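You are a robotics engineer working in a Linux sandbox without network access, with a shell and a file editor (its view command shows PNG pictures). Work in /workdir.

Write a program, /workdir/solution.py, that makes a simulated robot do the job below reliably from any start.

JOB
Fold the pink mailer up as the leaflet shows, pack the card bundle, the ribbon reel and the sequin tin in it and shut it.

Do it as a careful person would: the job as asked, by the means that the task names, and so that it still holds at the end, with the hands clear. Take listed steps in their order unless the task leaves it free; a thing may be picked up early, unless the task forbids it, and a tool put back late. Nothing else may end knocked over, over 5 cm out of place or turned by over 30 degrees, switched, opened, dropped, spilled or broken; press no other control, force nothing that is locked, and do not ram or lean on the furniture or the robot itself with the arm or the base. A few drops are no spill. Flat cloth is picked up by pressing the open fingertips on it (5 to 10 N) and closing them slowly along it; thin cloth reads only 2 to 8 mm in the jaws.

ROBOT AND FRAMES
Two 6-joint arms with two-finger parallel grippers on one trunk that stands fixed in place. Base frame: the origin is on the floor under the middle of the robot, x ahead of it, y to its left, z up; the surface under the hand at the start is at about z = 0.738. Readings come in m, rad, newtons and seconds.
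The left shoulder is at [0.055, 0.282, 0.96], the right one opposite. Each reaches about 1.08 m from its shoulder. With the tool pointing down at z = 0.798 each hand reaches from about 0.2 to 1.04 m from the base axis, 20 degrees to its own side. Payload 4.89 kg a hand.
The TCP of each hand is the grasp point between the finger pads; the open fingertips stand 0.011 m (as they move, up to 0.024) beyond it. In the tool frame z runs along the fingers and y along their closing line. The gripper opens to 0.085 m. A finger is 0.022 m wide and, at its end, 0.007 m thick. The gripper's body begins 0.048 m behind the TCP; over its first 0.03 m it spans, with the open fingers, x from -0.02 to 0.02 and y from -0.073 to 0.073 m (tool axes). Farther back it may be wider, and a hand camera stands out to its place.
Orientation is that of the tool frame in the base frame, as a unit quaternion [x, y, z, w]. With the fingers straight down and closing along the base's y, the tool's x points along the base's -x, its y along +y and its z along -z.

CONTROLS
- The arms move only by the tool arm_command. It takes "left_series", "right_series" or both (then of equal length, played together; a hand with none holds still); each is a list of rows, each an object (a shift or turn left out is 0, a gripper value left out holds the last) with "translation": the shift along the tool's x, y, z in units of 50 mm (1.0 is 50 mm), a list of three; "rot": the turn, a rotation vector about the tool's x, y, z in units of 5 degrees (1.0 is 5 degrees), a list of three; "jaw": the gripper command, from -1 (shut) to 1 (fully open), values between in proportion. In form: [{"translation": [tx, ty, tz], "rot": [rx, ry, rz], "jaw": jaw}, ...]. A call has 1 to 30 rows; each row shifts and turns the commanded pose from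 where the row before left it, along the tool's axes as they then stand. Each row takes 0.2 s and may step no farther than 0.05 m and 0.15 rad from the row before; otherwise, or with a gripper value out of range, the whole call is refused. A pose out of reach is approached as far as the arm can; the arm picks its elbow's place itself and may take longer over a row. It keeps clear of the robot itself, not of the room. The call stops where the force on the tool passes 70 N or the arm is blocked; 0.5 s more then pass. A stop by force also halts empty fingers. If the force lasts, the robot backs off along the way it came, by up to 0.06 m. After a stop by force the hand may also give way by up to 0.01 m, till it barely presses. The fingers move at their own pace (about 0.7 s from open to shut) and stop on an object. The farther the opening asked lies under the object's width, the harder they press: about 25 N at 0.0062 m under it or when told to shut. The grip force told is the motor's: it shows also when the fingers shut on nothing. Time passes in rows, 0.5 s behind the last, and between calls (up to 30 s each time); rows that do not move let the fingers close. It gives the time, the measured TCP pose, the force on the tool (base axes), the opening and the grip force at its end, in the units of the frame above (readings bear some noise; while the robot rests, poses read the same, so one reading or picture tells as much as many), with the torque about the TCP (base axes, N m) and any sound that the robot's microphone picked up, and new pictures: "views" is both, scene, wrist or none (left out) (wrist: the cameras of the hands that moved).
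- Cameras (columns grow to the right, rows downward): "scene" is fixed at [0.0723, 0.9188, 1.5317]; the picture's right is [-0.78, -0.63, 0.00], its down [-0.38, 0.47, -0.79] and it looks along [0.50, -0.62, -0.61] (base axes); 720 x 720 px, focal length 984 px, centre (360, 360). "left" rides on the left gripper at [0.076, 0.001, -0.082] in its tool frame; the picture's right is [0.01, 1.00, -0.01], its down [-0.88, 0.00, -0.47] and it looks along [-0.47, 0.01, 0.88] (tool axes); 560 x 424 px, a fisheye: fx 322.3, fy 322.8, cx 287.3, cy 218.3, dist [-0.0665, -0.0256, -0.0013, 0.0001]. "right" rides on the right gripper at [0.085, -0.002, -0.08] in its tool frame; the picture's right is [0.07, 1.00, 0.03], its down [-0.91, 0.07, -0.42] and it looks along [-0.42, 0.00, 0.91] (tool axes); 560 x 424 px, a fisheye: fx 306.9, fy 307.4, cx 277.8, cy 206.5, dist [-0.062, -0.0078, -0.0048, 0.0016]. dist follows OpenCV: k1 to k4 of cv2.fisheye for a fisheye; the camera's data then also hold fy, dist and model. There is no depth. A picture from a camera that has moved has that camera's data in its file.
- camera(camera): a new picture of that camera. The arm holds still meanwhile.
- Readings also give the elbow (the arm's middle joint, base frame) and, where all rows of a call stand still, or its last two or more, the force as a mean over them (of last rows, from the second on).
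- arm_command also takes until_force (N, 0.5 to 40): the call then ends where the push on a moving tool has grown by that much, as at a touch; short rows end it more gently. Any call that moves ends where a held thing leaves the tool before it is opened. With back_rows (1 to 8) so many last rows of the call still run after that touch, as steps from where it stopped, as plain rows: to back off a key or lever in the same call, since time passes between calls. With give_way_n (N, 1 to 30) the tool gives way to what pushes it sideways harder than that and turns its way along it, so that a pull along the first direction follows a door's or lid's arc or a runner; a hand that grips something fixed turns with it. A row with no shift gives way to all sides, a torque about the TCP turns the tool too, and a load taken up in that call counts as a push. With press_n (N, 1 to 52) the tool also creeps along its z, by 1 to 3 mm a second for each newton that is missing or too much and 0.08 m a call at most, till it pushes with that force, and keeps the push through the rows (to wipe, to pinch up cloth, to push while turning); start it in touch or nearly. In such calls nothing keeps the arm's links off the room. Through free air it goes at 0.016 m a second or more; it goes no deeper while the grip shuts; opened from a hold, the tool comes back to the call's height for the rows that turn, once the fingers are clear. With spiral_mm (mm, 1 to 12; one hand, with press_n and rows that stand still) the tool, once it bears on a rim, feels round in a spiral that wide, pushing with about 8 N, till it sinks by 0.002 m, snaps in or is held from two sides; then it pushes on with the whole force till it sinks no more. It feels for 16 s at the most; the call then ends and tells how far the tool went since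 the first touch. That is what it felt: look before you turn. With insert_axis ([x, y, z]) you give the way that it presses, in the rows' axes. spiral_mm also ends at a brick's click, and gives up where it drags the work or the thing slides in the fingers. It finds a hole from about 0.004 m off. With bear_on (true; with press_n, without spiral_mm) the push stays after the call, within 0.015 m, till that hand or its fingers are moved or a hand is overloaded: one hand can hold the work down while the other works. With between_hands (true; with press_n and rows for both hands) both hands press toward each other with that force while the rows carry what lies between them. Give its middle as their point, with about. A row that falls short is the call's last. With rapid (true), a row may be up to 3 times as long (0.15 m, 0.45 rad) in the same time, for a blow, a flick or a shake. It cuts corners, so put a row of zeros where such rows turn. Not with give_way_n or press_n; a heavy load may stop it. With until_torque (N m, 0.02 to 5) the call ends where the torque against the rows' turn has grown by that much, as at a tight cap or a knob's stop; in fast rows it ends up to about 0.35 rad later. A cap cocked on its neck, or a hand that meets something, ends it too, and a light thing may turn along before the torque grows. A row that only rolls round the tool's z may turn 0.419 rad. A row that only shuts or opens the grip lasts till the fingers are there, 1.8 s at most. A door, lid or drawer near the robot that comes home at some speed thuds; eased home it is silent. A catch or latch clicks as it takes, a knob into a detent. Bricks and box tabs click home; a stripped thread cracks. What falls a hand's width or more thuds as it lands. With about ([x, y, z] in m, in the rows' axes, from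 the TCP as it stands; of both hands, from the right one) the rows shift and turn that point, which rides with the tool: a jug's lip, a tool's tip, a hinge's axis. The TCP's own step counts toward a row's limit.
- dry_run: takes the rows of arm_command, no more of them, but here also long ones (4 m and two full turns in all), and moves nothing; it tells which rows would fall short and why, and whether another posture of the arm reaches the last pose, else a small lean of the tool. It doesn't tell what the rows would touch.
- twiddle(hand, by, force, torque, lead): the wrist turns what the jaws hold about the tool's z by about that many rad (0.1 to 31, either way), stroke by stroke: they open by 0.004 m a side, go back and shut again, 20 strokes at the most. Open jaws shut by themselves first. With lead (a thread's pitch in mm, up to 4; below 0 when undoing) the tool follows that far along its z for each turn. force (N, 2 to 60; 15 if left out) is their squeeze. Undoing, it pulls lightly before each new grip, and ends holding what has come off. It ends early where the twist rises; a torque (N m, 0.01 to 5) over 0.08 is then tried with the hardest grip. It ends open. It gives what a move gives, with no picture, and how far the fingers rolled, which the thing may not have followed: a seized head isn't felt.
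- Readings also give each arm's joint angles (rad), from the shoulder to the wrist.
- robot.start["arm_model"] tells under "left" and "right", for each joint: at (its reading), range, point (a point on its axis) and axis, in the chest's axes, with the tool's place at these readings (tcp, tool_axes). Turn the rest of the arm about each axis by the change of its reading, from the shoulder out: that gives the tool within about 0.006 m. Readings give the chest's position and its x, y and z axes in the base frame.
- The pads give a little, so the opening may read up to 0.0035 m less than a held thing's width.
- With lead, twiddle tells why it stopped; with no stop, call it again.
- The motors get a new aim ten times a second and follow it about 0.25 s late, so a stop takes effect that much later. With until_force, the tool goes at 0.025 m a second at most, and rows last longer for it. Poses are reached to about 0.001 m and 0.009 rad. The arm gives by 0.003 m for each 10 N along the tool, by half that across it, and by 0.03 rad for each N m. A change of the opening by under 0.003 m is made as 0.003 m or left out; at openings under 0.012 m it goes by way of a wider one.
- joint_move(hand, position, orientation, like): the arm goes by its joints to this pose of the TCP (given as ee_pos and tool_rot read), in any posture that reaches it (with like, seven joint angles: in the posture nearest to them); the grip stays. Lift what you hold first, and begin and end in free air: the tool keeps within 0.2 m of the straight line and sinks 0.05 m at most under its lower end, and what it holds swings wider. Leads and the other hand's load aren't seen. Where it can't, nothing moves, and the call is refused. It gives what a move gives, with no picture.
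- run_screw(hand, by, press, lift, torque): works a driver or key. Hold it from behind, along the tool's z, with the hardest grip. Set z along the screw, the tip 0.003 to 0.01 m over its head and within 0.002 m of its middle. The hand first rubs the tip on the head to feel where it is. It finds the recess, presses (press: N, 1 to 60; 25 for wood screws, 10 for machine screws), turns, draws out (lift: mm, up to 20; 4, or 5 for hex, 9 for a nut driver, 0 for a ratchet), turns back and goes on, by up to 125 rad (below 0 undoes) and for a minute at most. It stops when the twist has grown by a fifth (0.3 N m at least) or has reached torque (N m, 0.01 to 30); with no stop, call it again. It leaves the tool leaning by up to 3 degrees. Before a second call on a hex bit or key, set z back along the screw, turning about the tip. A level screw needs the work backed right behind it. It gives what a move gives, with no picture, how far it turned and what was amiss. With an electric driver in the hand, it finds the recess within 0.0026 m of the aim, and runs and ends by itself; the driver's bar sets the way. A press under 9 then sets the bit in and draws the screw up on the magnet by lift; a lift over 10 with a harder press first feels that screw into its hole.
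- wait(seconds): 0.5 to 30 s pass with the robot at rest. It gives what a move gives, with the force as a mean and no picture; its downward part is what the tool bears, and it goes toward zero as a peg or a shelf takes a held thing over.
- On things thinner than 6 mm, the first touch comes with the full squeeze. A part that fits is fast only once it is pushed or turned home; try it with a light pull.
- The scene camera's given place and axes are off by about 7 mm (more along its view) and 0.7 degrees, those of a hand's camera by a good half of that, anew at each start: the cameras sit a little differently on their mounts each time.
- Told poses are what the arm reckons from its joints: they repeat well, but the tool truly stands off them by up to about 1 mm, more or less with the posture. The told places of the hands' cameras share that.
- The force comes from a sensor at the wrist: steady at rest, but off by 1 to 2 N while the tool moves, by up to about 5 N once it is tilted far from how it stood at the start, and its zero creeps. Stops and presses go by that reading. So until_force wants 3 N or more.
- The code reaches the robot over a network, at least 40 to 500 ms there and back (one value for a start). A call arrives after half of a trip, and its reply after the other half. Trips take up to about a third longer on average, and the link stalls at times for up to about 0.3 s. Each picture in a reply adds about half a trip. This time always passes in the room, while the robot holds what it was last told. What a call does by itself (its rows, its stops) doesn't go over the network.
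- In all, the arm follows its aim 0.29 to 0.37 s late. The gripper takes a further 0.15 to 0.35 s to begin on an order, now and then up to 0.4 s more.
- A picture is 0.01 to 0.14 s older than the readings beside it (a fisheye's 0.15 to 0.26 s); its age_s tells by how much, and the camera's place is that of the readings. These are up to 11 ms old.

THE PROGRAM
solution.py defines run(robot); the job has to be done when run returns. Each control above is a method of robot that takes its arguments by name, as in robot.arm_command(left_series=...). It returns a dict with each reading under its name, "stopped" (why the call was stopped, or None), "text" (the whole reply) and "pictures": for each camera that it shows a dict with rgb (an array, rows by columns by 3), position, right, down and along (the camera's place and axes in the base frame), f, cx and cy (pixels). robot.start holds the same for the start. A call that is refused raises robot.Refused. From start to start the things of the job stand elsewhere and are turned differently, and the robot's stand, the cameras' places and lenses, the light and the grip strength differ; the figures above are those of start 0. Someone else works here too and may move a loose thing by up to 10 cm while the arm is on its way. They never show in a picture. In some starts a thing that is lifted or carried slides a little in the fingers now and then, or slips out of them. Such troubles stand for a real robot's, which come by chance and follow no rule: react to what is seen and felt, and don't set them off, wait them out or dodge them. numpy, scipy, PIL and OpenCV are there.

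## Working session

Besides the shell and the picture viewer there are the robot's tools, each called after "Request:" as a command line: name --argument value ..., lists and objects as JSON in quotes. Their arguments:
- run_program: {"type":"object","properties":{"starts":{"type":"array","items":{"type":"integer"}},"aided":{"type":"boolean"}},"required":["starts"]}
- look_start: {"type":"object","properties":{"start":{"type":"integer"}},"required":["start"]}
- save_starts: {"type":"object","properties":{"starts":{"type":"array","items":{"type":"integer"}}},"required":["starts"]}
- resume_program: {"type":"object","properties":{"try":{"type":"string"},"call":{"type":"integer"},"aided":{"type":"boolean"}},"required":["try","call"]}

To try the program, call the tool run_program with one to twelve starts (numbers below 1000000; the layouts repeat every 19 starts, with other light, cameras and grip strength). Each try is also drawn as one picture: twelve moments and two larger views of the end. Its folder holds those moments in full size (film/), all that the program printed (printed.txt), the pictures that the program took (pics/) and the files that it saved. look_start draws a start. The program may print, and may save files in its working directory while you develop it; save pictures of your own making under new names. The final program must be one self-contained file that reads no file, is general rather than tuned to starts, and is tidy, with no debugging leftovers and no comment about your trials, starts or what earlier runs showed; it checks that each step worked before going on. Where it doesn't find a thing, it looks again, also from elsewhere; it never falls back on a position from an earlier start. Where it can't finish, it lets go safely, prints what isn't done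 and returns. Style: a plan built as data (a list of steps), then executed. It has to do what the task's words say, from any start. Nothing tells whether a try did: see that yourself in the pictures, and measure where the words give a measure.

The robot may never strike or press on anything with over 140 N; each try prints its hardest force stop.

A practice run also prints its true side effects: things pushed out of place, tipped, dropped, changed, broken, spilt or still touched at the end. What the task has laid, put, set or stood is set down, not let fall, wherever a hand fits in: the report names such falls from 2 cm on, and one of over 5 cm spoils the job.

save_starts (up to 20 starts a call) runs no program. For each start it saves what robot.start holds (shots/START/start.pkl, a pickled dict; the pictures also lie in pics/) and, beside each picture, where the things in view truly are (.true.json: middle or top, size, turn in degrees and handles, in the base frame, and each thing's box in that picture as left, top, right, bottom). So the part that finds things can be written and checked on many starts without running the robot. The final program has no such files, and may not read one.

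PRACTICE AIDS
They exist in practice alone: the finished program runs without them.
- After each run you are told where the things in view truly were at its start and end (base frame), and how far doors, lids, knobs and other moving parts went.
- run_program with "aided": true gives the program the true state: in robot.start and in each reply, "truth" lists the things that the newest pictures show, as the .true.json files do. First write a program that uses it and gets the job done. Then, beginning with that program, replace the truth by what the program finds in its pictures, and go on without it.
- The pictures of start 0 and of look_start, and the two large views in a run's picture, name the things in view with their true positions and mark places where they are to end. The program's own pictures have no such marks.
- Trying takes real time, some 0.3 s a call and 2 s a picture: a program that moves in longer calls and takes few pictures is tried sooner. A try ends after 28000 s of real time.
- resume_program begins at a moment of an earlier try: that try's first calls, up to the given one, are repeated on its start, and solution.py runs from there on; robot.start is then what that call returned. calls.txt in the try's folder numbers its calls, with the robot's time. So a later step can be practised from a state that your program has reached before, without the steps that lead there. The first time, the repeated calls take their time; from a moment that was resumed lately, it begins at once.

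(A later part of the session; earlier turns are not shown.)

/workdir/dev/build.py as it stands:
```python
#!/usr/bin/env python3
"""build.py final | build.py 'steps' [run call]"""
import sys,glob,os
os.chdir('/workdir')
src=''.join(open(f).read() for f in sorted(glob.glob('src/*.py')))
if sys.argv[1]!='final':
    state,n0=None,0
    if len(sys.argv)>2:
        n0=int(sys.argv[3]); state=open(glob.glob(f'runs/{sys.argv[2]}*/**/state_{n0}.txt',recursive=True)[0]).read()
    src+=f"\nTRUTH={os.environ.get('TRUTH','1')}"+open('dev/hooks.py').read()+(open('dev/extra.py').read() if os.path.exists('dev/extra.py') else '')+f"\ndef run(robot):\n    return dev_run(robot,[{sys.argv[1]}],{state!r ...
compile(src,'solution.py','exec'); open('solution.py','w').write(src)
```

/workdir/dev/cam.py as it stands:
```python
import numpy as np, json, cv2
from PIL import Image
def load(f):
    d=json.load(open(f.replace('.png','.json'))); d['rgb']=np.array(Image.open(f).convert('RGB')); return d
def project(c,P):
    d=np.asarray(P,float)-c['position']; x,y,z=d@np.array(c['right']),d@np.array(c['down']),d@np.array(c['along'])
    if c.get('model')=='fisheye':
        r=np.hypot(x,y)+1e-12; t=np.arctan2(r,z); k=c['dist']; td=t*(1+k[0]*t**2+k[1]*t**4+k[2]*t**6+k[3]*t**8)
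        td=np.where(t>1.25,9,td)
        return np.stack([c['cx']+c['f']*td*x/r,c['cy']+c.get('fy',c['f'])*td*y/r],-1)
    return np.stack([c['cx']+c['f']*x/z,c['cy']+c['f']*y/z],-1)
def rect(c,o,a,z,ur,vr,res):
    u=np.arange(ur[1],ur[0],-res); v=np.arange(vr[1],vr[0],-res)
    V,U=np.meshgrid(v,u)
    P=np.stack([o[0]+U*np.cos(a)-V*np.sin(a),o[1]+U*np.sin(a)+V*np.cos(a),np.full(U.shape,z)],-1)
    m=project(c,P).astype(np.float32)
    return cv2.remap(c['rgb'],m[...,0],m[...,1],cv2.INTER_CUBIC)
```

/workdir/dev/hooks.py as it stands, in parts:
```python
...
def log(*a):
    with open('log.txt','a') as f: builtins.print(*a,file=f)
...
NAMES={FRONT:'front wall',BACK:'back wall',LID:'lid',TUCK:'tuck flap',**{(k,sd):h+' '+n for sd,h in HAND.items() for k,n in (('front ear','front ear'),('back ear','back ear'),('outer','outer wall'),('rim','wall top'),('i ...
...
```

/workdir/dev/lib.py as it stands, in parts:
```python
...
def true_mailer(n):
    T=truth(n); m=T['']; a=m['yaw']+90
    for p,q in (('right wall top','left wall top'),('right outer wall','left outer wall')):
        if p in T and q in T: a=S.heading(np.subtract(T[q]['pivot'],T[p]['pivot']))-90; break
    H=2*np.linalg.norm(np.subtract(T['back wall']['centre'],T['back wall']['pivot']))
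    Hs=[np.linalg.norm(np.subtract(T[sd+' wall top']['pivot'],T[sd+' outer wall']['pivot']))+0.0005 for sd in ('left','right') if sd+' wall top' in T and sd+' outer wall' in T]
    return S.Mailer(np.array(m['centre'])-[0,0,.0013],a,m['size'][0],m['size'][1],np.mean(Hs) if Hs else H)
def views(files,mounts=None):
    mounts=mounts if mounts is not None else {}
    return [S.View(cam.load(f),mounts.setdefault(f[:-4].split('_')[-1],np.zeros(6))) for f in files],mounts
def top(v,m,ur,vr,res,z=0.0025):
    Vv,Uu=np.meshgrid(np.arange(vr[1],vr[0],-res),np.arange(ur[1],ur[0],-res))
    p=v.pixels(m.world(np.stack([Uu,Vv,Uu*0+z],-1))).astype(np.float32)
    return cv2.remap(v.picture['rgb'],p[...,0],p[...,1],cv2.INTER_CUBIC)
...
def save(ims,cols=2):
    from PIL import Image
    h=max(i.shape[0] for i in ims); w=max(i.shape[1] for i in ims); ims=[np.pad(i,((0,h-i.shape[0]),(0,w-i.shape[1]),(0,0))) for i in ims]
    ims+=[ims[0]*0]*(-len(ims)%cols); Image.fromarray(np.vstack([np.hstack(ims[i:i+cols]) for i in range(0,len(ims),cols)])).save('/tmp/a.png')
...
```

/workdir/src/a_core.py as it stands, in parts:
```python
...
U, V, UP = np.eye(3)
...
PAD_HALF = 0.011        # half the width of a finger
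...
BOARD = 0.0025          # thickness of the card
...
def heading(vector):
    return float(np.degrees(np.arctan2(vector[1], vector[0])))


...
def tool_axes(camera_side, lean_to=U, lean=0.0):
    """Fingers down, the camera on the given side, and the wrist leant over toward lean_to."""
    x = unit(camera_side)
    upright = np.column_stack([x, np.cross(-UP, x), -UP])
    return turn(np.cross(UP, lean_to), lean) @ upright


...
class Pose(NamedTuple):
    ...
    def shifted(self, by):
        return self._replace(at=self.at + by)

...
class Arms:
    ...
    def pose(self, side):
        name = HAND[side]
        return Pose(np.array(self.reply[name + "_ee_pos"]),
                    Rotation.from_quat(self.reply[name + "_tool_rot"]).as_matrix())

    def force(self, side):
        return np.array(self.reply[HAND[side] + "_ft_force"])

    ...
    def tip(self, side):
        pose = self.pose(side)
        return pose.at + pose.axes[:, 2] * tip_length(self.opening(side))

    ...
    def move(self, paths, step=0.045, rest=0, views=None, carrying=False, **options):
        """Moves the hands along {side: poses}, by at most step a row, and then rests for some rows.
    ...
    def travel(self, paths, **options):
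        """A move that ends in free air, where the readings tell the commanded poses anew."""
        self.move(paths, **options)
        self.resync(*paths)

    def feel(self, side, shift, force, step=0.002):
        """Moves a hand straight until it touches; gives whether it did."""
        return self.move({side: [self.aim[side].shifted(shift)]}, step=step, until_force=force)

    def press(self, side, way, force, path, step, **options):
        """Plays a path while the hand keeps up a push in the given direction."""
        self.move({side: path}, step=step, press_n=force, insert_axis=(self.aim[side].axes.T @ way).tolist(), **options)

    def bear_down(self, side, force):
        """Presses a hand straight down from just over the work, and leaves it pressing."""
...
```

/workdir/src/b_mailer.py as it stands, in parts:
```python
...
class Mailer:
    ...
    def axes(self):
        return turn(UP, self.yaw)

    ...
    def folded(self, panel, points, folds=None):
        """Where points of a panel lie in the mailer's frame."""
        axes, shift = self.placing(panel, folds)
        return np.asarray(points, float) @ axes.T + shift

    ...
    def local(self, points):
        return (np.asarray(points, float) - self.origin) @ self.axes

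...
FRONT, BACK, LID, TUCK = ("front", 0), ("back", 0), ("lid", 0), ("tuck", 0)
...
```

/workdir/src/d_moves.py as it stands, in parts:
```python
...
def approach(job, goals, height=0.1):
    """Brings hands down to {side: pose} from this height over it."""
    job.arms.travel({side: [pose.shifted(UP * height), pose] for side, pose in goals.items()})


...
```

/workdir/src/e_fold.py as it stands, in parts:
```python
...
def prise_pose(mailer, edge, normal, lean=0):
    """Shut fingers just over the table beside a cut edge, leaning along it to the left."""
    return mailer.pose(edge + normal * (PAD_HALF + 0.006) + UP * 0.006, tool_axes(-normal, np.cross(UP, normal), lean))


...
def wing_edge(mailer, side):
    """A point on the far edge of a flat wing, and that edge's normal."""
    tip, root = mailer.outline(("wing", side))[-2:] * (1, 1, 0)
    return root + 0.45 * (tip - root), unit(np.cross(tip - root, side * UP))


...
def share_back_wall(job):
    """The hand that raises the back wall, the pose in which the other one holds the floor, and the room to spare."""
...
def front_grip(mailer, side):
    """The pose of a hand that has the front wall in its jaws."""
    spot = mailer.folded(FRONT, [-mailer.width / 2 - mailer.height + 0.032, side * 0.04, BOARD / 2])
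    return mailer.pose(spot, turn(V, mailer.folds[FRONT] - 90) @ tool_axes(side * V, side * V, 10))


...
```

View /workdir/start0/pics/000_scene.png

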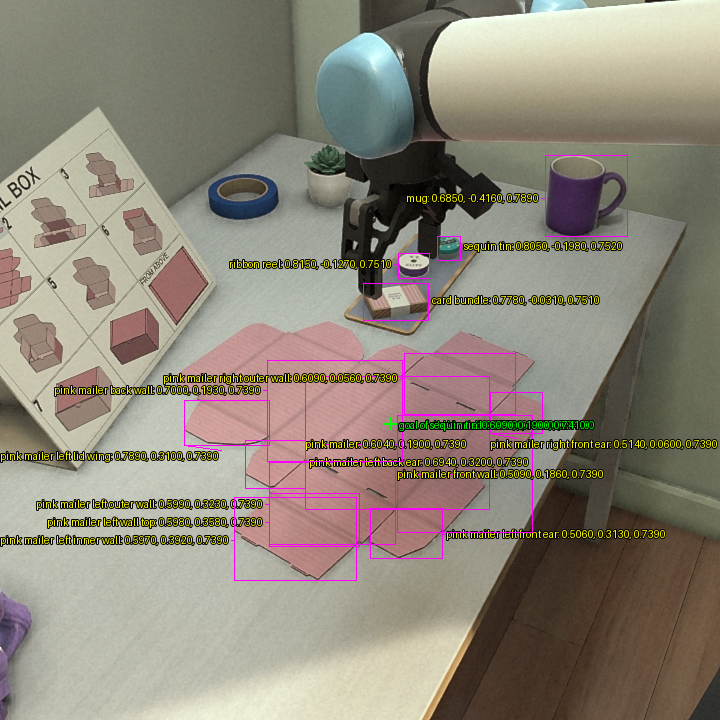

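```bash
cd /workdir && cat > dev/extra.py <<'EOF'

def exp_front(job):
    arms, mailer, side = job.arms, job.mailer, -job.near
    edge = np.array([-mailer.width / 2 - mailer.height, 0, 0])
    spot = [mailer.width / 2 - 0.037, -side * 0.015, BOARD + 0.01]
    approach(job, {-side: mailer.pose(spot, tool_axes(-side * V, -side * V, 27))})
    arms.bear_down(-side, 42)
    approach(job, {side: prise_pose(mailer, edge, -U)}, 0.04)
    start, outward = arms.aim[side], mailer.axes @ -U
    arms.feel(side, -UP * 0.01, 3)
    foot = arms.aim[side]
    spy=arms.robot; spy.verbose=False
    def rep(tag):
        p=arms.pose(side); t=(mailer.local(arms.tip(side)+p.axes[:,0]*PAD_HALF)-edge)*1000; z=mailer.axes.T@p.axes[:,2]
        T=spy.T; F=T['front wall']['now']; piv=mailer.local(T['front wall']['pivot']); c=mailer.local(T['front wall']['centre'])
        e=(2*c-piv-edge)*1000
        log(tag,'corner',np.round(t,1),'tilt',np.round(np.degrees(z[:2]),1),'F',np.round(mailer.axes.T@arms.force(side),1),'wall',F,'edge',np.round(e[::2],1),'piv',np.round((piv-[-mailer.width/2,0,0])[::2]*1000,1),'hold',np.round(mailer.axes.T@arms.force(-side)))
    rep('foot')
    for k,chunk in enumerate((1,3)):
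        arms.press(side, -outward, 14, [foot.shifted(-UP * 0.002)], 0.003, rest=9); rep('press')
        arc=[mailer.folded(FRONT, edge, {FRONT: angle}) for angle in np.linspace(0, 40, 13)]
        for i in range(1,13,chunk):
            arms.move({side: [foot.shifted(mailer.axes @ (point - arc[0])) for point in arc[i:i+chunk]]}); rep(f'a{(i+chunk-1)*3.33:.0f}')
        arms.travel({side: [arms.aim[side].shifted(UP * 0.015 + outward * 0.012)]})
        arms.travel({side: [start.shifted(UP * (arms.aim[side].at[2] - start.at[2])), start]})
        arms.move({side: [foot]}, step=0.003); rep('foot')
EOF
python3 dev/build.py '(exp_front,),' 046_start26 36; ls runs/046_start26
```

```text
calls.txt
film
film.png
log.txt
pics
printed.txt
seen.txt
solution.py
state_0.txt
state_31.txt
state_36.txt
state_4.txt
```

Request:
resume_program --try "046_start26" --call 36 --aided true

```text
start 26: the program ran to its end; ended at 159 s after 29 calls; force stops 0; side effects: hm mailer is still touched; picture: runs/047_start26/film.png
truly, at the start (base frame, m): pink mailer middle [0.572, 0.375, 0.747], turned -79.0 degrees; card bundle middle [0.802, 0.029, 0.759], turned 18.0 degrees; pink mailer inside top [0.576, 0.375, 0.748], turned -79.0 degrees; ribbon reel middle [0.878, 0.078, 0.76], turned 160.0 degrees; sequin tin middle [0.944, 0.097, 0.759], turned 147.0 degrees; pink mailer left outer wall middle [0.546, 0.511, 0.747], turned to 0.0 degrees (shut 90.0, open 0.0); pink mailer left wall top middle [0.539, 0.548, 0.747], turned to 0.0 degrees (shut 90.0, open 0.0); pink mailer left back ear middle [0.641, 0.519, 0.747], turned to 0.0 degrees (shut 90.0, open 0.0); pink mailer left inner wall middle [0.532, 0.584, 0.747], turned to 0.0 degrees (shut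 90.0, open 0.0); pink mailer left front ear middle [0.455, 0.484, 0.747], turned to -0.0 degrees (shut 90.0, open 0.0); pink mailer back wall middle [0.666, 0.392, 0.747], turned to -0.0 degrees (shut 90.0, open 0.0); pink mailer front wall middle [0.478, 0.357, 0.747], turned to 0.0 degrees (shut 90.0, open 0.0); pink mailer left lid wing middle [0.737, 0.527, 0.747], turned to 0.0 degrees (shut 90.0, open 0.0); pink mailer right inner wall middle [0.612, 0.165, 0.747], turned to 0.0 degrees (shut 90.0, open 0.0); pink mailer lid middle [0.759, 0.41, 0.747], turned to -0.0 degrees (shut 90.0, open 0.0); pink mailer right wall top middle [0.605, 0.201, 0.747], turned to 0.0 degrees (shut 90.0, open 0.0)
truly, at the end (base frame, m): pink mailer middle [0.584, 0.373, 0.747], turned -83.0 degrees; card bundle middle [0.802, 0.029, 0.759], turned 18.0 degrees; pink mailer inside top [0.589, 0.373, 0.748], turned -83.0 degrees; ribbon reel middle [0.878, 0.078, 0.76], turned 160.0 degrees; sequin tin middle [0.944, 0.097, 0.759], turned 147.0 degrees; pink mailer front wall middle [0.489, 0.362, 0.749], turned to 3.7 degrees (shut 90.0, open 0.0); pink mailer back wall middle [0.656, 0.381, 0.779], turned to 71.7 degrees (shut 90.0, open 0.0); pink mailer left back ear middle [0.642, 0.509, 0.778], turned to -1.2 degrees (shut 90.0, open 0.0); pink mailer left outer wall middle [0.568, 0.511, 0.747], turned to 0.0 degrees (shut 90.0, open 0.0); pink mailer lid middle [0.686, 0.384, 0.869], turned to -0.2 degrees (shut 90.0, open 0.0); pink mailer left front ear middle [0.476, 0.49, 0.75], turned to 1.2 degrees (shut 90.0, open 0.0); pink mailer right front ear middle [0.505, 0.233, 0.749], turned to 0.1 degrees (shut 90.0, open 0.0); pink mailer left lid wing middle [0.67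, 0.502, 0.87], turned to 5.2 degrees (shut 90.0, open 0.0); pink mailer left wall top middle [0.564, 0.548, 0.747], turned to 0.1 degrees (shut 90.0, open 0.0); pink mailer right back ear middle [0.671, 0.252, 0.778], turned to -1.3 degrees (shut 90.0, open 0.0); pink mailer right outer wall middle [0.6, 0.234, 0.747], turned to -0.0 degrees (shut 90.0, open 0.0)
truly, parts that move: pink mailer left outer wall turns from 90 (shut) to 0 (open) degrees: 0 at the start, 0 to 2.1 on the way, 0 at the end; pink mailer left wall top turns from 90 (shut) to 0 (open) degrees: 0 at the start, 0 to 0.1 on the way, 0.1 at the end; pink mailer left back ear turns from 90 (shut) to 0 (open) degrees: 0 at the start, -1.7 to 1.3 on the way, -1.2 at the end; pink mailer left inner wall turns from 90 (shut) to 0 (open) degrees: 0 at the start, 0 to 0 on the way, -0 at the end; pink mailer left front ear turns from 90 (shut) to 0 (open) degrees: -0 at the start, -0 to 2 on the way, 1.2 at the end; pink mailer back wall turns from 90 (shut) to 0 (open) degrees: -0 at the start, -0 to 135.7 on the way, 71.7 at the end; pink mailer front wall turns from 90 (shut) to 0 (open) degrees: 0 at the start, 0 to 19.3 on the way, 3.7 at the end; pink mailer left lid wing turns from 90 (shut) to 0 (open) degrees: 0 at the start, 0 to 20.6 on the way, 5.2 at the end
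```

```bash
cd /workdir && dev/l 26
```

```text
/workdir/runs/047_start26
== exp_front t=111 call=36 B=74 Lfe=1 Lbe=-1 Lw=5 Rbe=-1 |box(0,0,1) y0 t0 
37 approach:2 l F(1,-2,1); 
38 exp_front:5 l F(-9,-6,38) e(-0,0,-6); B=72
39 exp_front:5 l F(2,-2,41) e(3,2,0); 
40 approach:2 [l F(2,-2,41)] r; 
41 exp_front:8 r e(-0,0,3);  touch
foot corner [-5.   1.  -0.7] tilt [0.2 0.1] F [ 0.3 -1.1  1.8] wall 0.0 edge [0.3 1.3] piv [-0.   1.3] hold [ 2. -2. 41.]
press corner [10.   1.4 -0.8] tilt [-0.3  0.1] F [-12.3  -2.    7.3] wall -0.0 edge [0.3 1.3] piv [-0.   1.3] hold [ 3. -2. 40.]
a3 corner [10.   1.4  0.6] tilt [-0.5  0.1] F [-9.7  0.  -0.3] wall 1.2 edge [0.3 3.3] piv [-0.   1.3] hold [ 2. -2. 40.]
a7 corner [10.4  1.   4.9] tilt [-0.5  0.1] F [-9.4  0.4 -1.8] wall 5.4 edge [0.3 7.3] piv [-0.   1.3] hold [ 3. -2. 41.]
a10 corner [11.1  0.7  9.1] tilt [-0.5  0.1] F [-9.   0.1 -2.2] wall 9.0 edge [ 2.3 11.3] piv [-0.   1.3] hold [ 3. -2. 41.]
a13 corner [12.   0.6 11.5] tilt [-0.6 -0.1] F [-10.1  -1.7  -3. ] wall 11.6 edge [ 2.3 15.3] piv [-0.   1.3] hold [ 3. -2. 40.]
a17 corner [12.8  0.4 15.8] tilt [-0.6 -0.1] F [-10.1  -2.   -3.2] wall 15.8 edge [ 4.3 19.3] piv [-0.   1.3] hold [ 3. -2. 40.]
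a20 corner [14.2  0.5 20.4] tilt [-0.5 -0.1] F [-9.  -1.3 -2.3] wall 19.3 edge [ 4.2 23.3] piv [0.1 1.3] hold [ 3. -2. 41.]
a23 corner [20.5  0.6 27.1] tilt [0.2 0.2] F [ 0.4 -0.2 -0.4] wall 3.1 edge [0.2 5.3] piv [0.1 1.3] hold [ 2. -2. 41.]
a27 corner [21.9  0.1 30.2] tilt [0.2 0.2] F [-0.2  0.1 -1.3] wall 3.1 edge [0.2 5.3] piv [0.1 1.3] hold [ 2. -2. 41.]
a30 corner [23.9  0.1 34. ] tilt [0.2 0.2] F [ 0.3 -0.1 -0.4] wall 3.1 edge [0.2 5.3] piv [0.1 1.3] hold [ 2. -2. 41.]
a33 corner [25.5  0.3 37. ] tilt [0.2 0.2] F [ 0.3  0.2 -0.3] wall 3.1 edge [0.3 5.3] piv [-0.   1.3] hold [ 2. -2. 41.]
a37 corner [27.7  0.5 40. ] tilt [0.2 0.2] F [ 0.4  0.3 -0.8] wall 3.1 edge [0.3 5.3] piv [-0.   1.3] hold [ 2. -2. 41.]
a40 corner [29.9 -0.  43.6] tilt [0.2 0.2] F [ 0.   0.1 -0.4] wall 3.1 edge [0.3 5.3] piv [-0.   1.3] hold [ 2. -2. 41.]
foot corner [-5.1  1.7 -0.6] tilt [0.2 0.1] F [0.7 0.1 0.7] wall 3.1 edge [0.3 5.3] piv [-0.   1.3] hold [ 2. -2. 40.]
press corner [ 4.5  1.9 -0.5] tilt [-0.5  0.1] F [-16.6  -4.8   7.1] wall 3.1 edge [0.2 5.3] piv [0.1 1.3] hold [ 3. -2. 39.]
a10 corner [6.  1.8 9.6] tilt [-0.6  0.1] F [-12.3  -2.1   0. ] wall 11.8 edge [ 2.2 15.3] piv [0.1 1.3] hold [ 3. -2. 40.]
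a20 corner [13.6  1.4 22.5] tilt [0.2 0.2] F [-0.7  0.2 -1.5] wall 3.7 edge [0.2 5.3] piv [0.1 1.3] hold [ 2. -2. 41.]
a30 corner [18.5  1.4 33.3] tilt [0.2 0.2] F [ 0.   0.9 -0.2] wall 3.7 edge [0.2 5.3] piv [0.1 1.3] hold [ 2. -2. 40.]
a40 corner [25.5  1.3 43.5] tilt [0.2 0.2] F [-0.2 -0.3 -0.7] wall 3.7 edge [0.2 5.3] piv [0.1 1.3] hold [ 2. -2. 41.]
foot corner [-4.7  0.6 -0.5] tilt [0.1 0.2] F [0.1 0.2 1.1] wall 3.7 edge [0.2 5.3] piv [0.1 1.3] hold [ 3. -2. 41.]
== end t=159 real=67 call=65 F=4 B=72 Lfe=1 Lbe=-1 Lw=5 Rbe=-1 |box(0,0,1) y0 t0 
```

```bash
cd /workdir && ls runs/046_start26/pics | head -30; cat > /tmp/t.py <<'EOF'
import sys; sys.path.insert(0,'dev')
from lib import *
m=true_mailer(26)
vs,_=views(sorted(glob.glob('runs/046_start26/pics/*_left.png'))[1:3]+sorted(glob.glob('runs/046_start26/pics/*_right.png'))[1:3])
save([top(v,m,(-.16,-.04),(-.17,.17),.0006) for v in vs])
EOF
python3 /tmp/t.py
```

```text
000_left.json
000_left.png
000_right.json
000_right.png
000_scene.json
000_scene.png
001_left.json
001_left.png
001_right.json
001_right.png
001_scene.json
001_scene.png
002_left.json
002_left.png
002_right.json
002_right.png
002_scene.json
002_scene.png
003_left.json
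003_left.png
003_right.json
003_right.png
003_scene.json
003_scene.png
004_left.json
004_left.png
004_right.json
004_right.png
004_scene.json
004_scene.png
```

View /tmp/a.png

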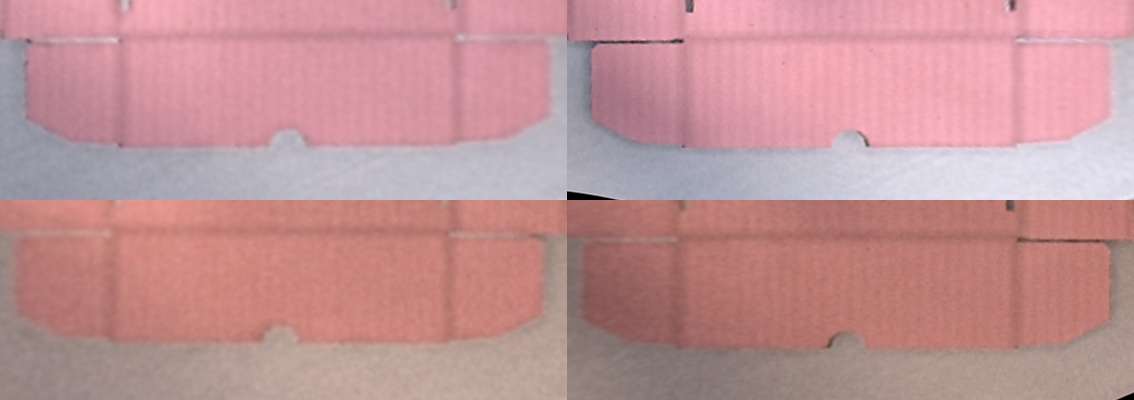

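```bash
cd /workdir && cat > dev/extra.py <<'EOF'

def exp_back(job):
    arms, mailer = job.arms, job.mailer
    side, hold, _ = share_back_wall(job)
    edge, normal = wing_edge(mailer, side)
    approach(job, {-side: hold})
    arms.bear_down(-side, 36)
    spy=arms.robot; spy.verbose=False; E=np.column_stack([normal,np.cross(UP,normal),UP])
    def rep(tag):
        p=arms.pose(side); t=(mailer.local(arms.tip(side)+p.axes[:,0]*PAD_HALF)-edge)*1000@E; z=mailer.axes.T@p.axes[:,2]@E
        T=spy.T; f={k:T[NAMES[k]]['now'] for k in (BACK,LID,('wing',side))}
        e=(mailer.folded(('wing',side),edge,f)-edge)*1000@E
        log(tag,'tip',np.round(t,1),'F',np.round(mailer.axes.T@arms.force(side)@E,1),'B,l,w',*f.values(),'edge',np.round(e,1),'box',np.round(mailer.local(T['']['centre'])[:2]*1000),round(heading(np.subtract(T['left outer wall']['pivot'],T['right outer wall']['pivot']))-90-mailer.yaw,1))
    for lean,last,chunk in ((12,7,6),(0,7,6),(12,7,1),(0,7,1),(12,14,1)):
        log('--',lean,last,chunk)
        approach(job, {side: prise_pose(mailer, edge, normal, side * lean)}, 0.04)
        start, outward = arms.aim[side], mailer.axes @ normal
        arms.feel(side, -UP * 0.01, 3)
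        foot = arms.aim[side]; rep('foot')
        arms.press(side, -outward, 11, [foot.shifted(-UP * 0.002)], 0.003, rest=9); rep('press')
        arc = [mailer.folded(LID, edge, {BACK: angle, LID: min(angle, 16)}) for angle in np.linspace(0, 6.6, 14) ** 2]
        for i in range(1,last,chunk):
            arms.move({side: [foot.shifted(mailer.axes @ (point - arc[0])) for point in arc[i:i+chunk]]}); rep(f'a{i+chunk-1}')
        arms.travel({side: [arms.aim[side].shifted(UP * 0.015 + outward * 0.025)]})
        arms.travel({side: [start.shifted(UP * (arms.aim[side].at[2] - start.at[2]))]})
EOF
python3 dev/build.py '(exp_back,),' 046_start26 4
```

```text
(no output)
```

Request:
resume_program --try "046_start26" --call 4 --aided true

```text
start 26: the program ran to its end; ended at 101 s after 55 calls; force stops 0; side effects: hm mailer is still touched; picture: runs/048_start26/film.png
truly, at the start (base frame, m): pink mailer middle [0.572, 0.375, 0.747], turned -79.0 degrees; card bundle middle [0.802, 0.029, 0.759], turned 18.0 degrees; pink mailer inside top [0.576, 0.375, 0.748], turned -79.0 degrees; ribbon reel middle [0.878, 0.078, 0.76], turned 160.0 degrees; sequin tin middle [0.944, 0.097, 0.759], turned 147.0 degrees; pink mailer left outer wall middle [0.546, 0.511, 0.747], turned to 0.0 degrees (shut 90.0, open 0.0); pink mailer left wall top middle [0.539, 0.548, 0.747], turned to 0.0 degrees (shut 90.0, open 0.0); pink mailer left back ear middle [0.641, 0.519, 0.747], turned to 0.0 degrees (shut 90.0, open 0.0); pink mailer left inner wall middle [0.532, 0.584, 0.747], turned to 0.0 degrees (shut 90.0, open 0.0); pink mailer left front ear middle [0.455, 0.484, 0.747], turned to -0.0 degrees (shut 90.0, open 0.0); pink mailer back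 wall middle [0.666, 0.392, 0.747], turned to -0.0 degrees (shut 90.0, open 0.0); pink mailer front wall middle [0.478, 0.357, 0.747], turned to 0.0 degrees (shut 90.0, open 0.0); pink mailer left lid wing middle [0.737, 0.527, 0.747], turned to 0.0 degrees (shut 90.0, open 0.0); pink mailer right inner wall middle [0.612, 0.165, 0.747], turned to 0.0 degrees (shut 90.0, open 0.0); pink mailer lid middle [0.759, 0.41, 0.747], turned to -0.0 degrees (shut 90.0, open 0.0); pink mailer right wall top middle [0.605, 0.201, 0.747], turned to 0.0 degrees (shut 90.0, open 0.0)
truly, at the end (base frame, m): pink mailer middle [0.571, 0.374, 0.747], turned -79.0 degrees; card bundle middle [0.802, 0.029, 0.759], turned 18.0 degrees; pink mailer inside top [0.575, 0.375, 0.748], turned -79.0 degrees; ribbon reel middle [0.878, 0.078, 0.76], turned 160.0 degrees; sequin tin middle [0.944, 0.097, 0.759], turned 147.0 degrees; pink mailer front wall middle [0.477, 0.356, 0.747], turned to 0.1 degrees (shut 90.0, open 0.0); pink mailer right outer wall middle [0.598, 0.238, 0.747], turned to 0.0 degrees (shut 90.0, open 0.0); pink mailer right front ear middle [0.503, 0.229, 0.747], turned to 0.0 degrees (shut 90.0, open 0.0); pink mailer back wall middle [0.665, 0.393, 0.747], turned to 0.3 degrees (shut 90.0, open 0.0); pink mailer right wall top middle [0.605, 0.201, 0.747], turned to -0.0 degrees (shut 90.0, open 0.0); pink mailer right back ear middle [0.689, 0.266, 0.747], turned to -0.0 degrees (shut 90.0, open 0.0); pink mailer left outer wall middle [0.544, 0.511, 0.747], turned to 0.0 degrees (shut 90.0, open 0.0); pink mailer right inner wall middle [0.612, 0.165, 0.747], turned to -0.0 degrees (shut 90.0, open 0.0); pink mailer left front ear middle [0.453, 0.483, 0.747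], turned to 0.0 degrees (shut 90.0, open 0.0); pink mailer left lid wing middle [0.735, 0.528, 0.747], turned to 0.3 degrees (shut 90.0, open 0.0); leaflet middle [0.968, 0.516, 0.878], turned -68.0 degrees
truly, parts that move: pink mailer left outer wall turns from 90 (shut) to 0 (open) degrees: 0 at the start, 0 to 0 on the way, 0 at the end; pink mailer left wall top turns from 90 (shut) to 0 (open) degrees: 0 at the start, 0 to 0 on the way, -0 at the end; pink mailer left back ear turns from 90 (shut) to 0 (open) degrees: 0 at the start, 0 to 0 on the way, -0 at the end; pink mailer left inner wall turns from 90 (shut) to 0 (open) degrees: 0 at the start, 0 to 0 on the way, 0 at the end; pink mailer left front ear turns from 90 (shut) to 0 (open) degrees: -0 at the start, -0 to -0 on the way, 0 at the end; pink mailer back wall turns from 90 (shut) to 0 (open) degrees: -0 at the start, -0 to 9.2 on the way, 0.3 at the end; pink mailer front wall turns from 90 (shut) to 0 (open) degrees: 0 at the start, 0 to 0.1 on the way, 0.1 at the end; pink mailer left lid wing turns from 90 (shut) to 0 (open) degrees: 0 at the start, 0 to 7.1 on the way, 0.3 at the end
```

```bash
cd /workdir && dev/l 26
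```

```text
/workdir/runs/048_start26
== exp_back t=13 call=4 |box(0,0,1) y0 t0 
5 approach:2 r; 
6 exp_back:5 r F(-6,-7,33) e(0,0,-3); 
7 exp_back:5 r F(1,1,36) e(3,2,0); 
-- 12 7 6
foot tip [ 5.1 -0.4 -0.2] F [ 0.6 -1.8  1.8] B,l,w -0.0 0.0 0.0 edge [0. 0. 0.] box [0. 0.] -0.3
press tip [-1.1  0.3 -0.1] F [10.8 -0.8  1.3] B,l,w -0.0 -0.0 0.0 edge [0. 0. 0.] box [0. 0.] -0.3
a6 tip [-7.6  2.2 44.4] F [ 8.2 -0.1 -0.4] B,l,w 8.8 8.6 6.8 edge [-5.8  2.  44.8] box [0. 0.] -0.1
-- 0 7 6
foot tip [ 5.4 -0.4 -1.1] F [-0.1 -0.4  1.3] B,l,w 0.3 -0.4 0.3 edge [-0.   0.   0.3] box [0. 0.] -0.1
press tip [-1.3 -0.4 -1. ] F [11.7 -0.7  2.9] B,l,w 0.3 -0.4 0.3 edge [-0.   0.   0.3] box [0. 0.] -0.1
a6 tip [-7.6  2.1 43.8] F [ 8.8 -0.9  0.8] B,l,w 8.6 9.1 7.1 edge [-6.   2.  45.3] box [0. 0.] -0.1
-- 12 7 1
foot tip [ 5.5  0.2 -0. ] F [ 0.9 -0.8  1.5] B,l,w 0.5 -0.7 0.3 edge [-0.   0.   0.4] box [-0. -1.] -0.1
press tip [-1.6  0.4 -0.5] F [10.4 -1.3  1.1] B,l,w 0.5 -0.7 0.3 edge [-0.   0.   0.4] box [-0. -1.] -0.1
a1 tip [-1.6  0.7  1.2] F [ 9.2 -1.3 -0.4] B,l,w 0.5 0.1 0.6 edge [0. 0. 2.] box [-0. -1.] -0.3
a2 tip [-1.7  0.5  5.1] F [ 8.9 -1.2  0. ] B,l,w 1.2 0.9 1.2 edge [-0.1  0.   5.8] box [-0. -1.] -0.3
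a3 tip [-2.1  1.  11.9] F [ 8.4 -2.   0.6] B,l,w 2.4 2.3 2.1 edge [-0.4  0.2 12.4] box [-0. -1.] -0.3
a4 tip [-3.3  1.  20.3] F [ 8.  -1.3 -0.6] B,l,w 4.1 3.9 3.4 edge [-1.2  0.4 21. ] box [-0. -1.] -0.3
a5 tip [-4.9  1.7 31.1] F [ 8.1  0.  -0.3] B,l,w 6.3 5.8 5.0 edge [-2.8  1.  31.7] box [-0. -1.] -0.3
a6 tip [-8.   2.6 44.5] F [ 6.5 -1.  -0.1] B,l,w 9.1 8.3 6.8 edge [-5.9  2.  45.2] box [-0. -1.] -0.3
-- 0 7 1
foot tip [ 5.4 -1.  -1.1] F [ 0.6 -0.1  0.9] B,l,w 0.2 -0.4 0.3 edge [-0.  0.  0.] box [-0. -1.] -0.3
press tip [-2.  -0.9 -1.1] F [10.  -2.2  2.6] B,l,w 0.2 -0.4 0.3 edge [-0.  0.  0.] box [-0. -1.] -0.3
a1 tip [-2.  -0.6  0.1] F [10.5 -1.9 -0.2] B,l,w 0.3 0.1 0.5 edge [0.  0.  1.3] box [-1. -1.] -0.0
a2 tip [-2.2 -0.2  4.1] F [ 8.9 -0.5 -0.9] B,l,w 1.1 0.8 1.1 edge [-0.   0.   5.3] box [-1. -1.] -0.0
a3 tip [-2.5 -0.2 10.5] F [ 8.5  0.7 -0.7] B,l,w 2.4 2.1 2.1 edge [-0.3  0.1 12.1] box [-1. -1.] -0.0
a4 tip [-3.3  0.1 19.2] F [10.1  0.5 -0.8] B,l,w 4.0 3.9 3.4 edge [-1.1  0.4 20.7] box [-1. -1.] -0.0
a5 tip [-5.1  0.8 30.3] F [ 8.4  1.3 -0.4] B,l,w 6.3 5.8 5.0 edge [-2.8  1.  31.7] box [-1. -1.] -0.0
a6 tip [-8.3  1.8 43.5] F [ 9.  -0.   0.4] B,l,w 8.5 9.2 7.1 edge [-6.   2.  45.1] box [-1. -1.] -0.0
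-- 12 14 1
foot tip [ 6.1 -0.2 -0.1] F [ 0.7 -1.2  1.5] B,l,w 0.5 -0.7 0.3 edge [-0.   0.   0.4] box [-1. -1.] -0.0
press tip [-2.1 -0.6 -0.3] F [ 9.  -2.6  2.8] B,l,w 0.5 -0.7 0.3 edge [-0.   0.   0.4] box [-1. -1.] -0.0
a1 tip [-2.  -0.3  1.3] F [ 9.4 -2.4  0.5] B,l,w 0.5 0.2 0.6 edge [0.  0.  2.2] box [-1. -1.] -0.0
a2 tip [-2.4 -0.1  4.9] F [ 8.8 -1.4 -0.6] B,l,w 1.1 0.9 1.2 edge [-0.   0.   5.5] box [-1. -1.] -0.0
a3 tip [-2.7 -0.1 11.8] F [ 7.9 -0.4 -0.3] B,l,w 2.4 2.1 2.2 edge [-0.3  0.1 12.1] box [-1. -1.] -0.0
a4 tip [-3.8  0.2 20.6] F [ 8.1 -0.8  0.5] B,l,w 4.2 3.9 3.5 edge [-1.2  0.4 21.4] box [-1. -1.] -0.0
a5 tip [-5.3  0.8 30.8] F [ 7.1 -0.9 -0.1] B,l,w 6.3 5.8 4.8 edge [-2.8  1.  31.7] box [-1. -1.] -0.0
a6 tip [-8.5  1.9 44.7] F [ 6.5 -0.2  0.3] B,l,w 9.2 8.2 6.2 edge [-5.8  2.  45. ] box [-1. -1.] -0.0
a7 tip [-16.4   3.   59.2] F [-0.1 -1.1  0. ] B,l,w 0.3 -0.5 0.3 edge [-0.   0.   0.1] box [-1. -1.] -0.0
a8 tip [-23.1   5.5  75.8] F [ 0.  -1.4  0.4] B,l,w 0.3 -0.5 0.3 edge [-0.   0.   0.1] box [-1. -1.] -0.0
a9 tip [-28.4   7.4  87.1] F [ 0.6 -1.6 -0.5] B,l,w 0.3 -0.5 0.3 edge [-0.   0.   0.1] box [-1. -1.] -0.0
a10 tip [-36.3  10.2  99.7] F [-0.  -1.5 -0.4] B,l,w 0.3 -0.5 0.3 edge [-0.   0.   0.1] box [-1. -1.] -0.0
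a11 tip [-45.5  13.5 112.3] F [ 0.9 -1.4 -0.1] B,l,w 0.3 -0.5 0.3 edge [-0.   0.   0.1] box [-1. -1.] -0.0
a12 tip [-56.9  17.4 125.2] F [-0.5 -1.4  0.6] B,l,w 0.3 -0.5 0.3 edge [-0.   0.   0.1] box [-1. -1.] -0.0
a13 tip [-70.7  21.4 137.6] F [-0.3 -1.2  0.4] B,l,w 0.3 -0.5 0.3 edge [-0.   0.   0.1] box [-1. -1.] -0.0
== end t=101 real=131 call=59 |box(-1,-1,1) y0 t0 
```

```bash
cd /workdir && cat dev/ed.py dev/mock.py
cp -r src old/src_048
```

```text
def sub(f,a,b,n=1):
    f='/workdir/src/'+f+'.py' if '/' not in f else f
    s=open(f).read(); assert a in s,(f,a); open(f,'w').write(s.replace(a,b) if n==0 else s.replace(a,b,n))
def between(f,a,b,new):
    """replace from the start of a up to (not including) b; b=None: to the end"""
    f='/workdir/src/'+f+'.py' if '/' not in f else f
    s=open(f).read(); i=s.index(a); j=s.index(b,i+1) if b else len(s); open(f,'w').write(s[:i]+new+s[j:])
#!/usr/bin/env python3
"""Offline kinematic check of solution.py (dev build): reach, joint limits, arm-arm and arm-table clearance. No contact physics."""
import os; os.environ['OPENBLAS_NUM_THREADS']='1'
import sys,pickle,json,numpy as np,importlib.util
from scipy.spatial.transform import Rotation as Rot
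def rot(a,t):
    K=np.array([[0,-a[2],a[1]],[a[2],0,-a[0]],[-a[1],a[0],0]]); return np.eye(3)+np.sin(t)*K+(1-np.cos(t))*K@K
class Arm:
    def __init__(s,m,chest):
        k=[0,1,3,4,5,6]; s.q0=np.array(m['at'])[k]; s.q=s.q0.copy(); s.lim=np.array(m['range'])[k]; s.P=np.array(m['point'])[k]+chest
        s.A=np.array(m['axis'])[k]; s.A/=np.linalg.norm(s.A,axis=1)[:,None]; s.p0=np.array(m['tcp'])+chest; s.R0=Rot.from_matrix(np.array(m['tool_axes']).T).as_matrix(); s.p,s.R=s.p0,s.R0; s.o=0.085
    def fk(s,q):
        R=np.eye(3); t=np.zeros(3); P=[];A=[]
        for i in range(6):
            P.append(R@s.P[i]+t); A.append(R@s.A[i]); Q=rot(s.A[i],q[i]-s.q0[i]); t=t+R@(s.P[i]-Q@s.P[i]); R=R@Q
        return R@s.p0+t,R@s.R0,np.array(P),np.array(A)
    def solve(s):
        for it in range(25):
            p,R,P,A=s.fk(s.q); e=np.r_[s.p-p,0.3*Rot.from_matrix(s.R@R.T).as_rotvec()]
            if np.abs(e).max()<2e-4: break
            J=np.vstack([np.cross(A,p-P).T,0.3*A.T]); s.q=np.clip(s.q+np.clip(np.linalg.solve(J.T@J+1e-4*np.eye(6),J.T@e),-.2,.2),s.lim[:,0],s.lim[:,1])
        S=[]
        def cap(a,b,r,n): S.extend([*(a+(b-a)*t),r] for t in np.linspace(0,1,n))
        off=(P[1]-P[0]); cap(P[0],P[1],.07,3); cap(P[0],P[0]-[0,0,.16],.075,2); cap(P[1],P[2]+off,.058,7); cap(P[2]+off,P[2],.06,3); cap(P[2],P[3],.045,8); cap(P[3]+(P[3]-P[4])*.15,P[4],.045,4); cap(P[4]+(P[4]-P[5])*.15,P[5],.045,3); cap(P[5]-R[:,2]*.015,p-R[:,2]*.1,.042,4)
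        h=s.o/2
        for l in ([.085,0,-.085,.025],[-.045,0,-.115,.018],[0,.045,-.07,.022],[0,-.045,-.07,.022],[0,h+.015,-.035,.018],[0,-h-.015,-.035,.018],[0,h+.004,0,.011],[0,-h-.004,0,.011]): S.append([*(p+R@l[:3]),l[3]])
        s.S=np.array(S); return np.linalg.norm(e)
sys.path.insert(0,'/workdir/dev')
import lib,body
from lib import S
class Mock:
    class Refused(Exception): pass
    def __init__(s,n,collide=False):
        s.start=pickle.load(open(f'/workdir/shots/{n}/start.pkl','rb')); s.T={**lib.truth(n+19),**lib.truth(n)}; s.collide=collide
        s.arm={h:Arm(s.start['arm_model'][h],np.array(s.start['chest position'])) for h in ('left','right')}; s.t=0; s.held=0; s.w={}; s.k=0; s.rec=[]
    def where(s):
        f=sys._getframe(); s.travel=False
        while f.f_back.f_code.co_name!='play': s.travel|=f.f_code.co_name=='travel'; f=f.f_back
        s.at=f'{s.step}:{f.f_lineno-f.f_code.co_firstlineno}'
    def worst(s,k,v):
        k=(s.step,k)
        if k not in s.w or v<s.w[k][0]: s.w[k]=(v,s.at)
    def reply(s,stopped=None,F=None):
        r={'stopped':stopped,'text':'click','time':s.t,'pictures':{}}; s.k+=1
        for h,a in s.arm.items():
            r[h+'_ee_pos']=a.p.copy(); r[h+'_tool_rot']=Rot.from_matrix(a.R).as_quat(); r[h+'_opening']=max(a.o,0.002); r[h+'_wrist_torque']=np.zeros(3)
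            r[h+'_ft_force']=np.array([0,0,F]) if F else s.job.mailer.axes@[(3 if 'back' in s.step else -3)*(not s.travel),0,0]
        return r
    def wait(s,seconds): s.t+=seconds+.3; return s.reply()
    def camera(s,camera): s.t+=.4; return s.reply()
    def arm_command(s,**k):
        ser={h:k[h+'_series'] for h in s.arm if h+'_series' in k}; n=len(next(iter(ser.values()))); s.where(); m=s.job.mailer
        if 'until_force' in k: n=max(1,n-4 if 'pack' in s.step else n-6)
        for i in range(n):
            for h,rows in ser.items():
                a=s.arm[h]; r=rows[i]; d=np.array(r.get('translation',[0,0,0]))*.05; w=np.radians(5*np.array(r.get('rot',[0,0,0])))
                assert np.linalg.norm(d)<=.05 and np.linalg.norm(w)<=.15
                a.p=a.p+a.R@d; a.R=a.R@Rot.from_rotvec(w).as_matrix()
                if 'jaw' in r: a.o=max((r['jaw']+1)*.0425,s.held)
            for h,a in s.arm.items():
                if h in ser or not hasattr(a,'S'):
                    sd=1 if h=='left' else -1; s.rec.append((s.at,sd,m.local(a.p),m.axes.T@a.R))
                    s.worst('ik'+h[0],-a.solve()*1000); s.worst('lim'+h[0],np.degrees(np.minimum(a.q-a.lim[:,0],a.lim[:,1]-a.q).min())); s.worst('sing'+h[0],np.degrees(min(a.q[4],np.pi-a.q[4])))
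                    s.worst('table'+h[0],((a.S[8:-4,2]-a.S[8:-4,3]).min()-m.origin[2])*1000); s.worst('slack'+h[0],1000*s.job.arms.slack(sd,[S.Pose(a.p,a.R)]))
                    s.worst('armcard'+h[0],99 if 'place' in s.step and not s.travel else 1000*(m.distances(a.S[5:-12,:3])-a.S[5:-12,3]).min())
                    for nm in ('mug','spray bottle','succulent','leaflet')+(() if 'pack' in s.step or s.packed else (S.BUNDLE,S.REEL,S.TIN,'gift board')):
                        if nm in s.T:
                            t=s.T[nm]; P=a.S if nm in('mug','spray bottle','succulent','leaflet') else np.c_[a.p+body.cloud(int(a.o*1000))[0]@a.R.T,np.zeros(len(body.cloud(int(a.o*1000))[0]))]
                            q=np.abs((P[:,:3]-t['centre'])@S.turn(S.UP,t['yaw']))-np.array(t['size'])/2
                            s.worst('thing'+nm[:4],1000*(np.linalg.norm(np.maximum(q,0),axis=1)-P[:,3]).min())
                    if s.collide:
                        for (part,panel),d in body.near(m,S.PANELS,a.p,a.R,a.o,None,.003).items():
                            if s.travel or part not in('pad',): s.worst(f'hit{s.at.split(":")[1]}{"T" if s.travel else "m"} {h[0]}.{part}-{body.pname(panel)}',d*1000)
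            A,B=s.arm['left'].S,s.arm['right'].S
            G=np.linalg.norm(A[:,None,:3]-B[None,:,:3],axis=2)-A[:,None,3]-B[None,:,3]; at=s.at; s.at+='(%d/%d %d-%d)'%(i,n,*np.unravel_index(G.argmin(),G.shape)); s.worst('gap',G.min()*1000); s.at=at
        s.t+=n*.2+.8
        return s.reply('as much as was asked' if 'until_force' in k else None,k.get('press_n'))
TH={'ik':-1,'lim':8,'sing':20,'table':7,'gap':8,'slack':5,'armcard':12,'thing':15,'hit':3}
def play(a,collide=False,only=None):
    a=[float(x) for x in str(a).split(',')]; n=int(a[0]); m=Mock(n,collide); job=m.job=S.Job(S.Arms(m),lib.true_mailer(n)); m.packed=False; out=''
    if a[1:]: job.mailer.origin[:2]=a[1:3]; job.mailer.yaw=a[3]
    for k in (S.BUNDLE,S.REEL,S.TIN): t=m.T[k]; job.gifts[k]=S.Gift(k,np.add(t['centre'],[0,0,t['size'][2]/2]),*t['size'][:2],t['yaw'] if k==S.BUNDLE else None)
    exec(open('/workdir/dev/mockpatch.py').read(),S.__dict__)
    for text,f,*args in S.PLAN:
        m.step=f.__name__.replace('raise_','').replace('_wall','').replace('fold_','')+''.join(str(x)[:2] for x in args); m.packed|='pack' in m.step
        m.held=job.gifts[args[0]].width-.001 if f is S.pack else 0
        was=(job.mailer.yaw,*job.mailer.origin)
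        try: f(job,*args)
        except S.Failed as e: out+=f' FAILED {m.step} {e}'; break
        if 'place' in m.step and (job.mailer.yaw,*job.mailer.origin)!=was: out+=f' {m.step[-3:]}>({job.mailer.origin[0]:.2f},{job.mailer.origin[1]:.2f},{job.mailer.yaw:.0f})'
        if m.step==only: break
    last=None
    for (st,k),(v,at) in m.w.items():
        if v<next(t for p,t in TH.items() if k.startswith(p)):
            out+=(('\n   ' if collide else ' |')+st if st!=last else '')+f' {k}={v:.0f}'+('' if k[:3]=='hit' else '@'+at.split(':')[1]); last=st
    print(n,f't={m.t:.0f}',out,flush=True); return m
def one(a): play(a,'-c' in sys.argv,os.environ.get('ONLY'))
if __name__=='__main__':
    multiprocessing.Pool(2).map(one,[a for a in sys.argv[1:] if a!='-c'] or range(19),1)
```

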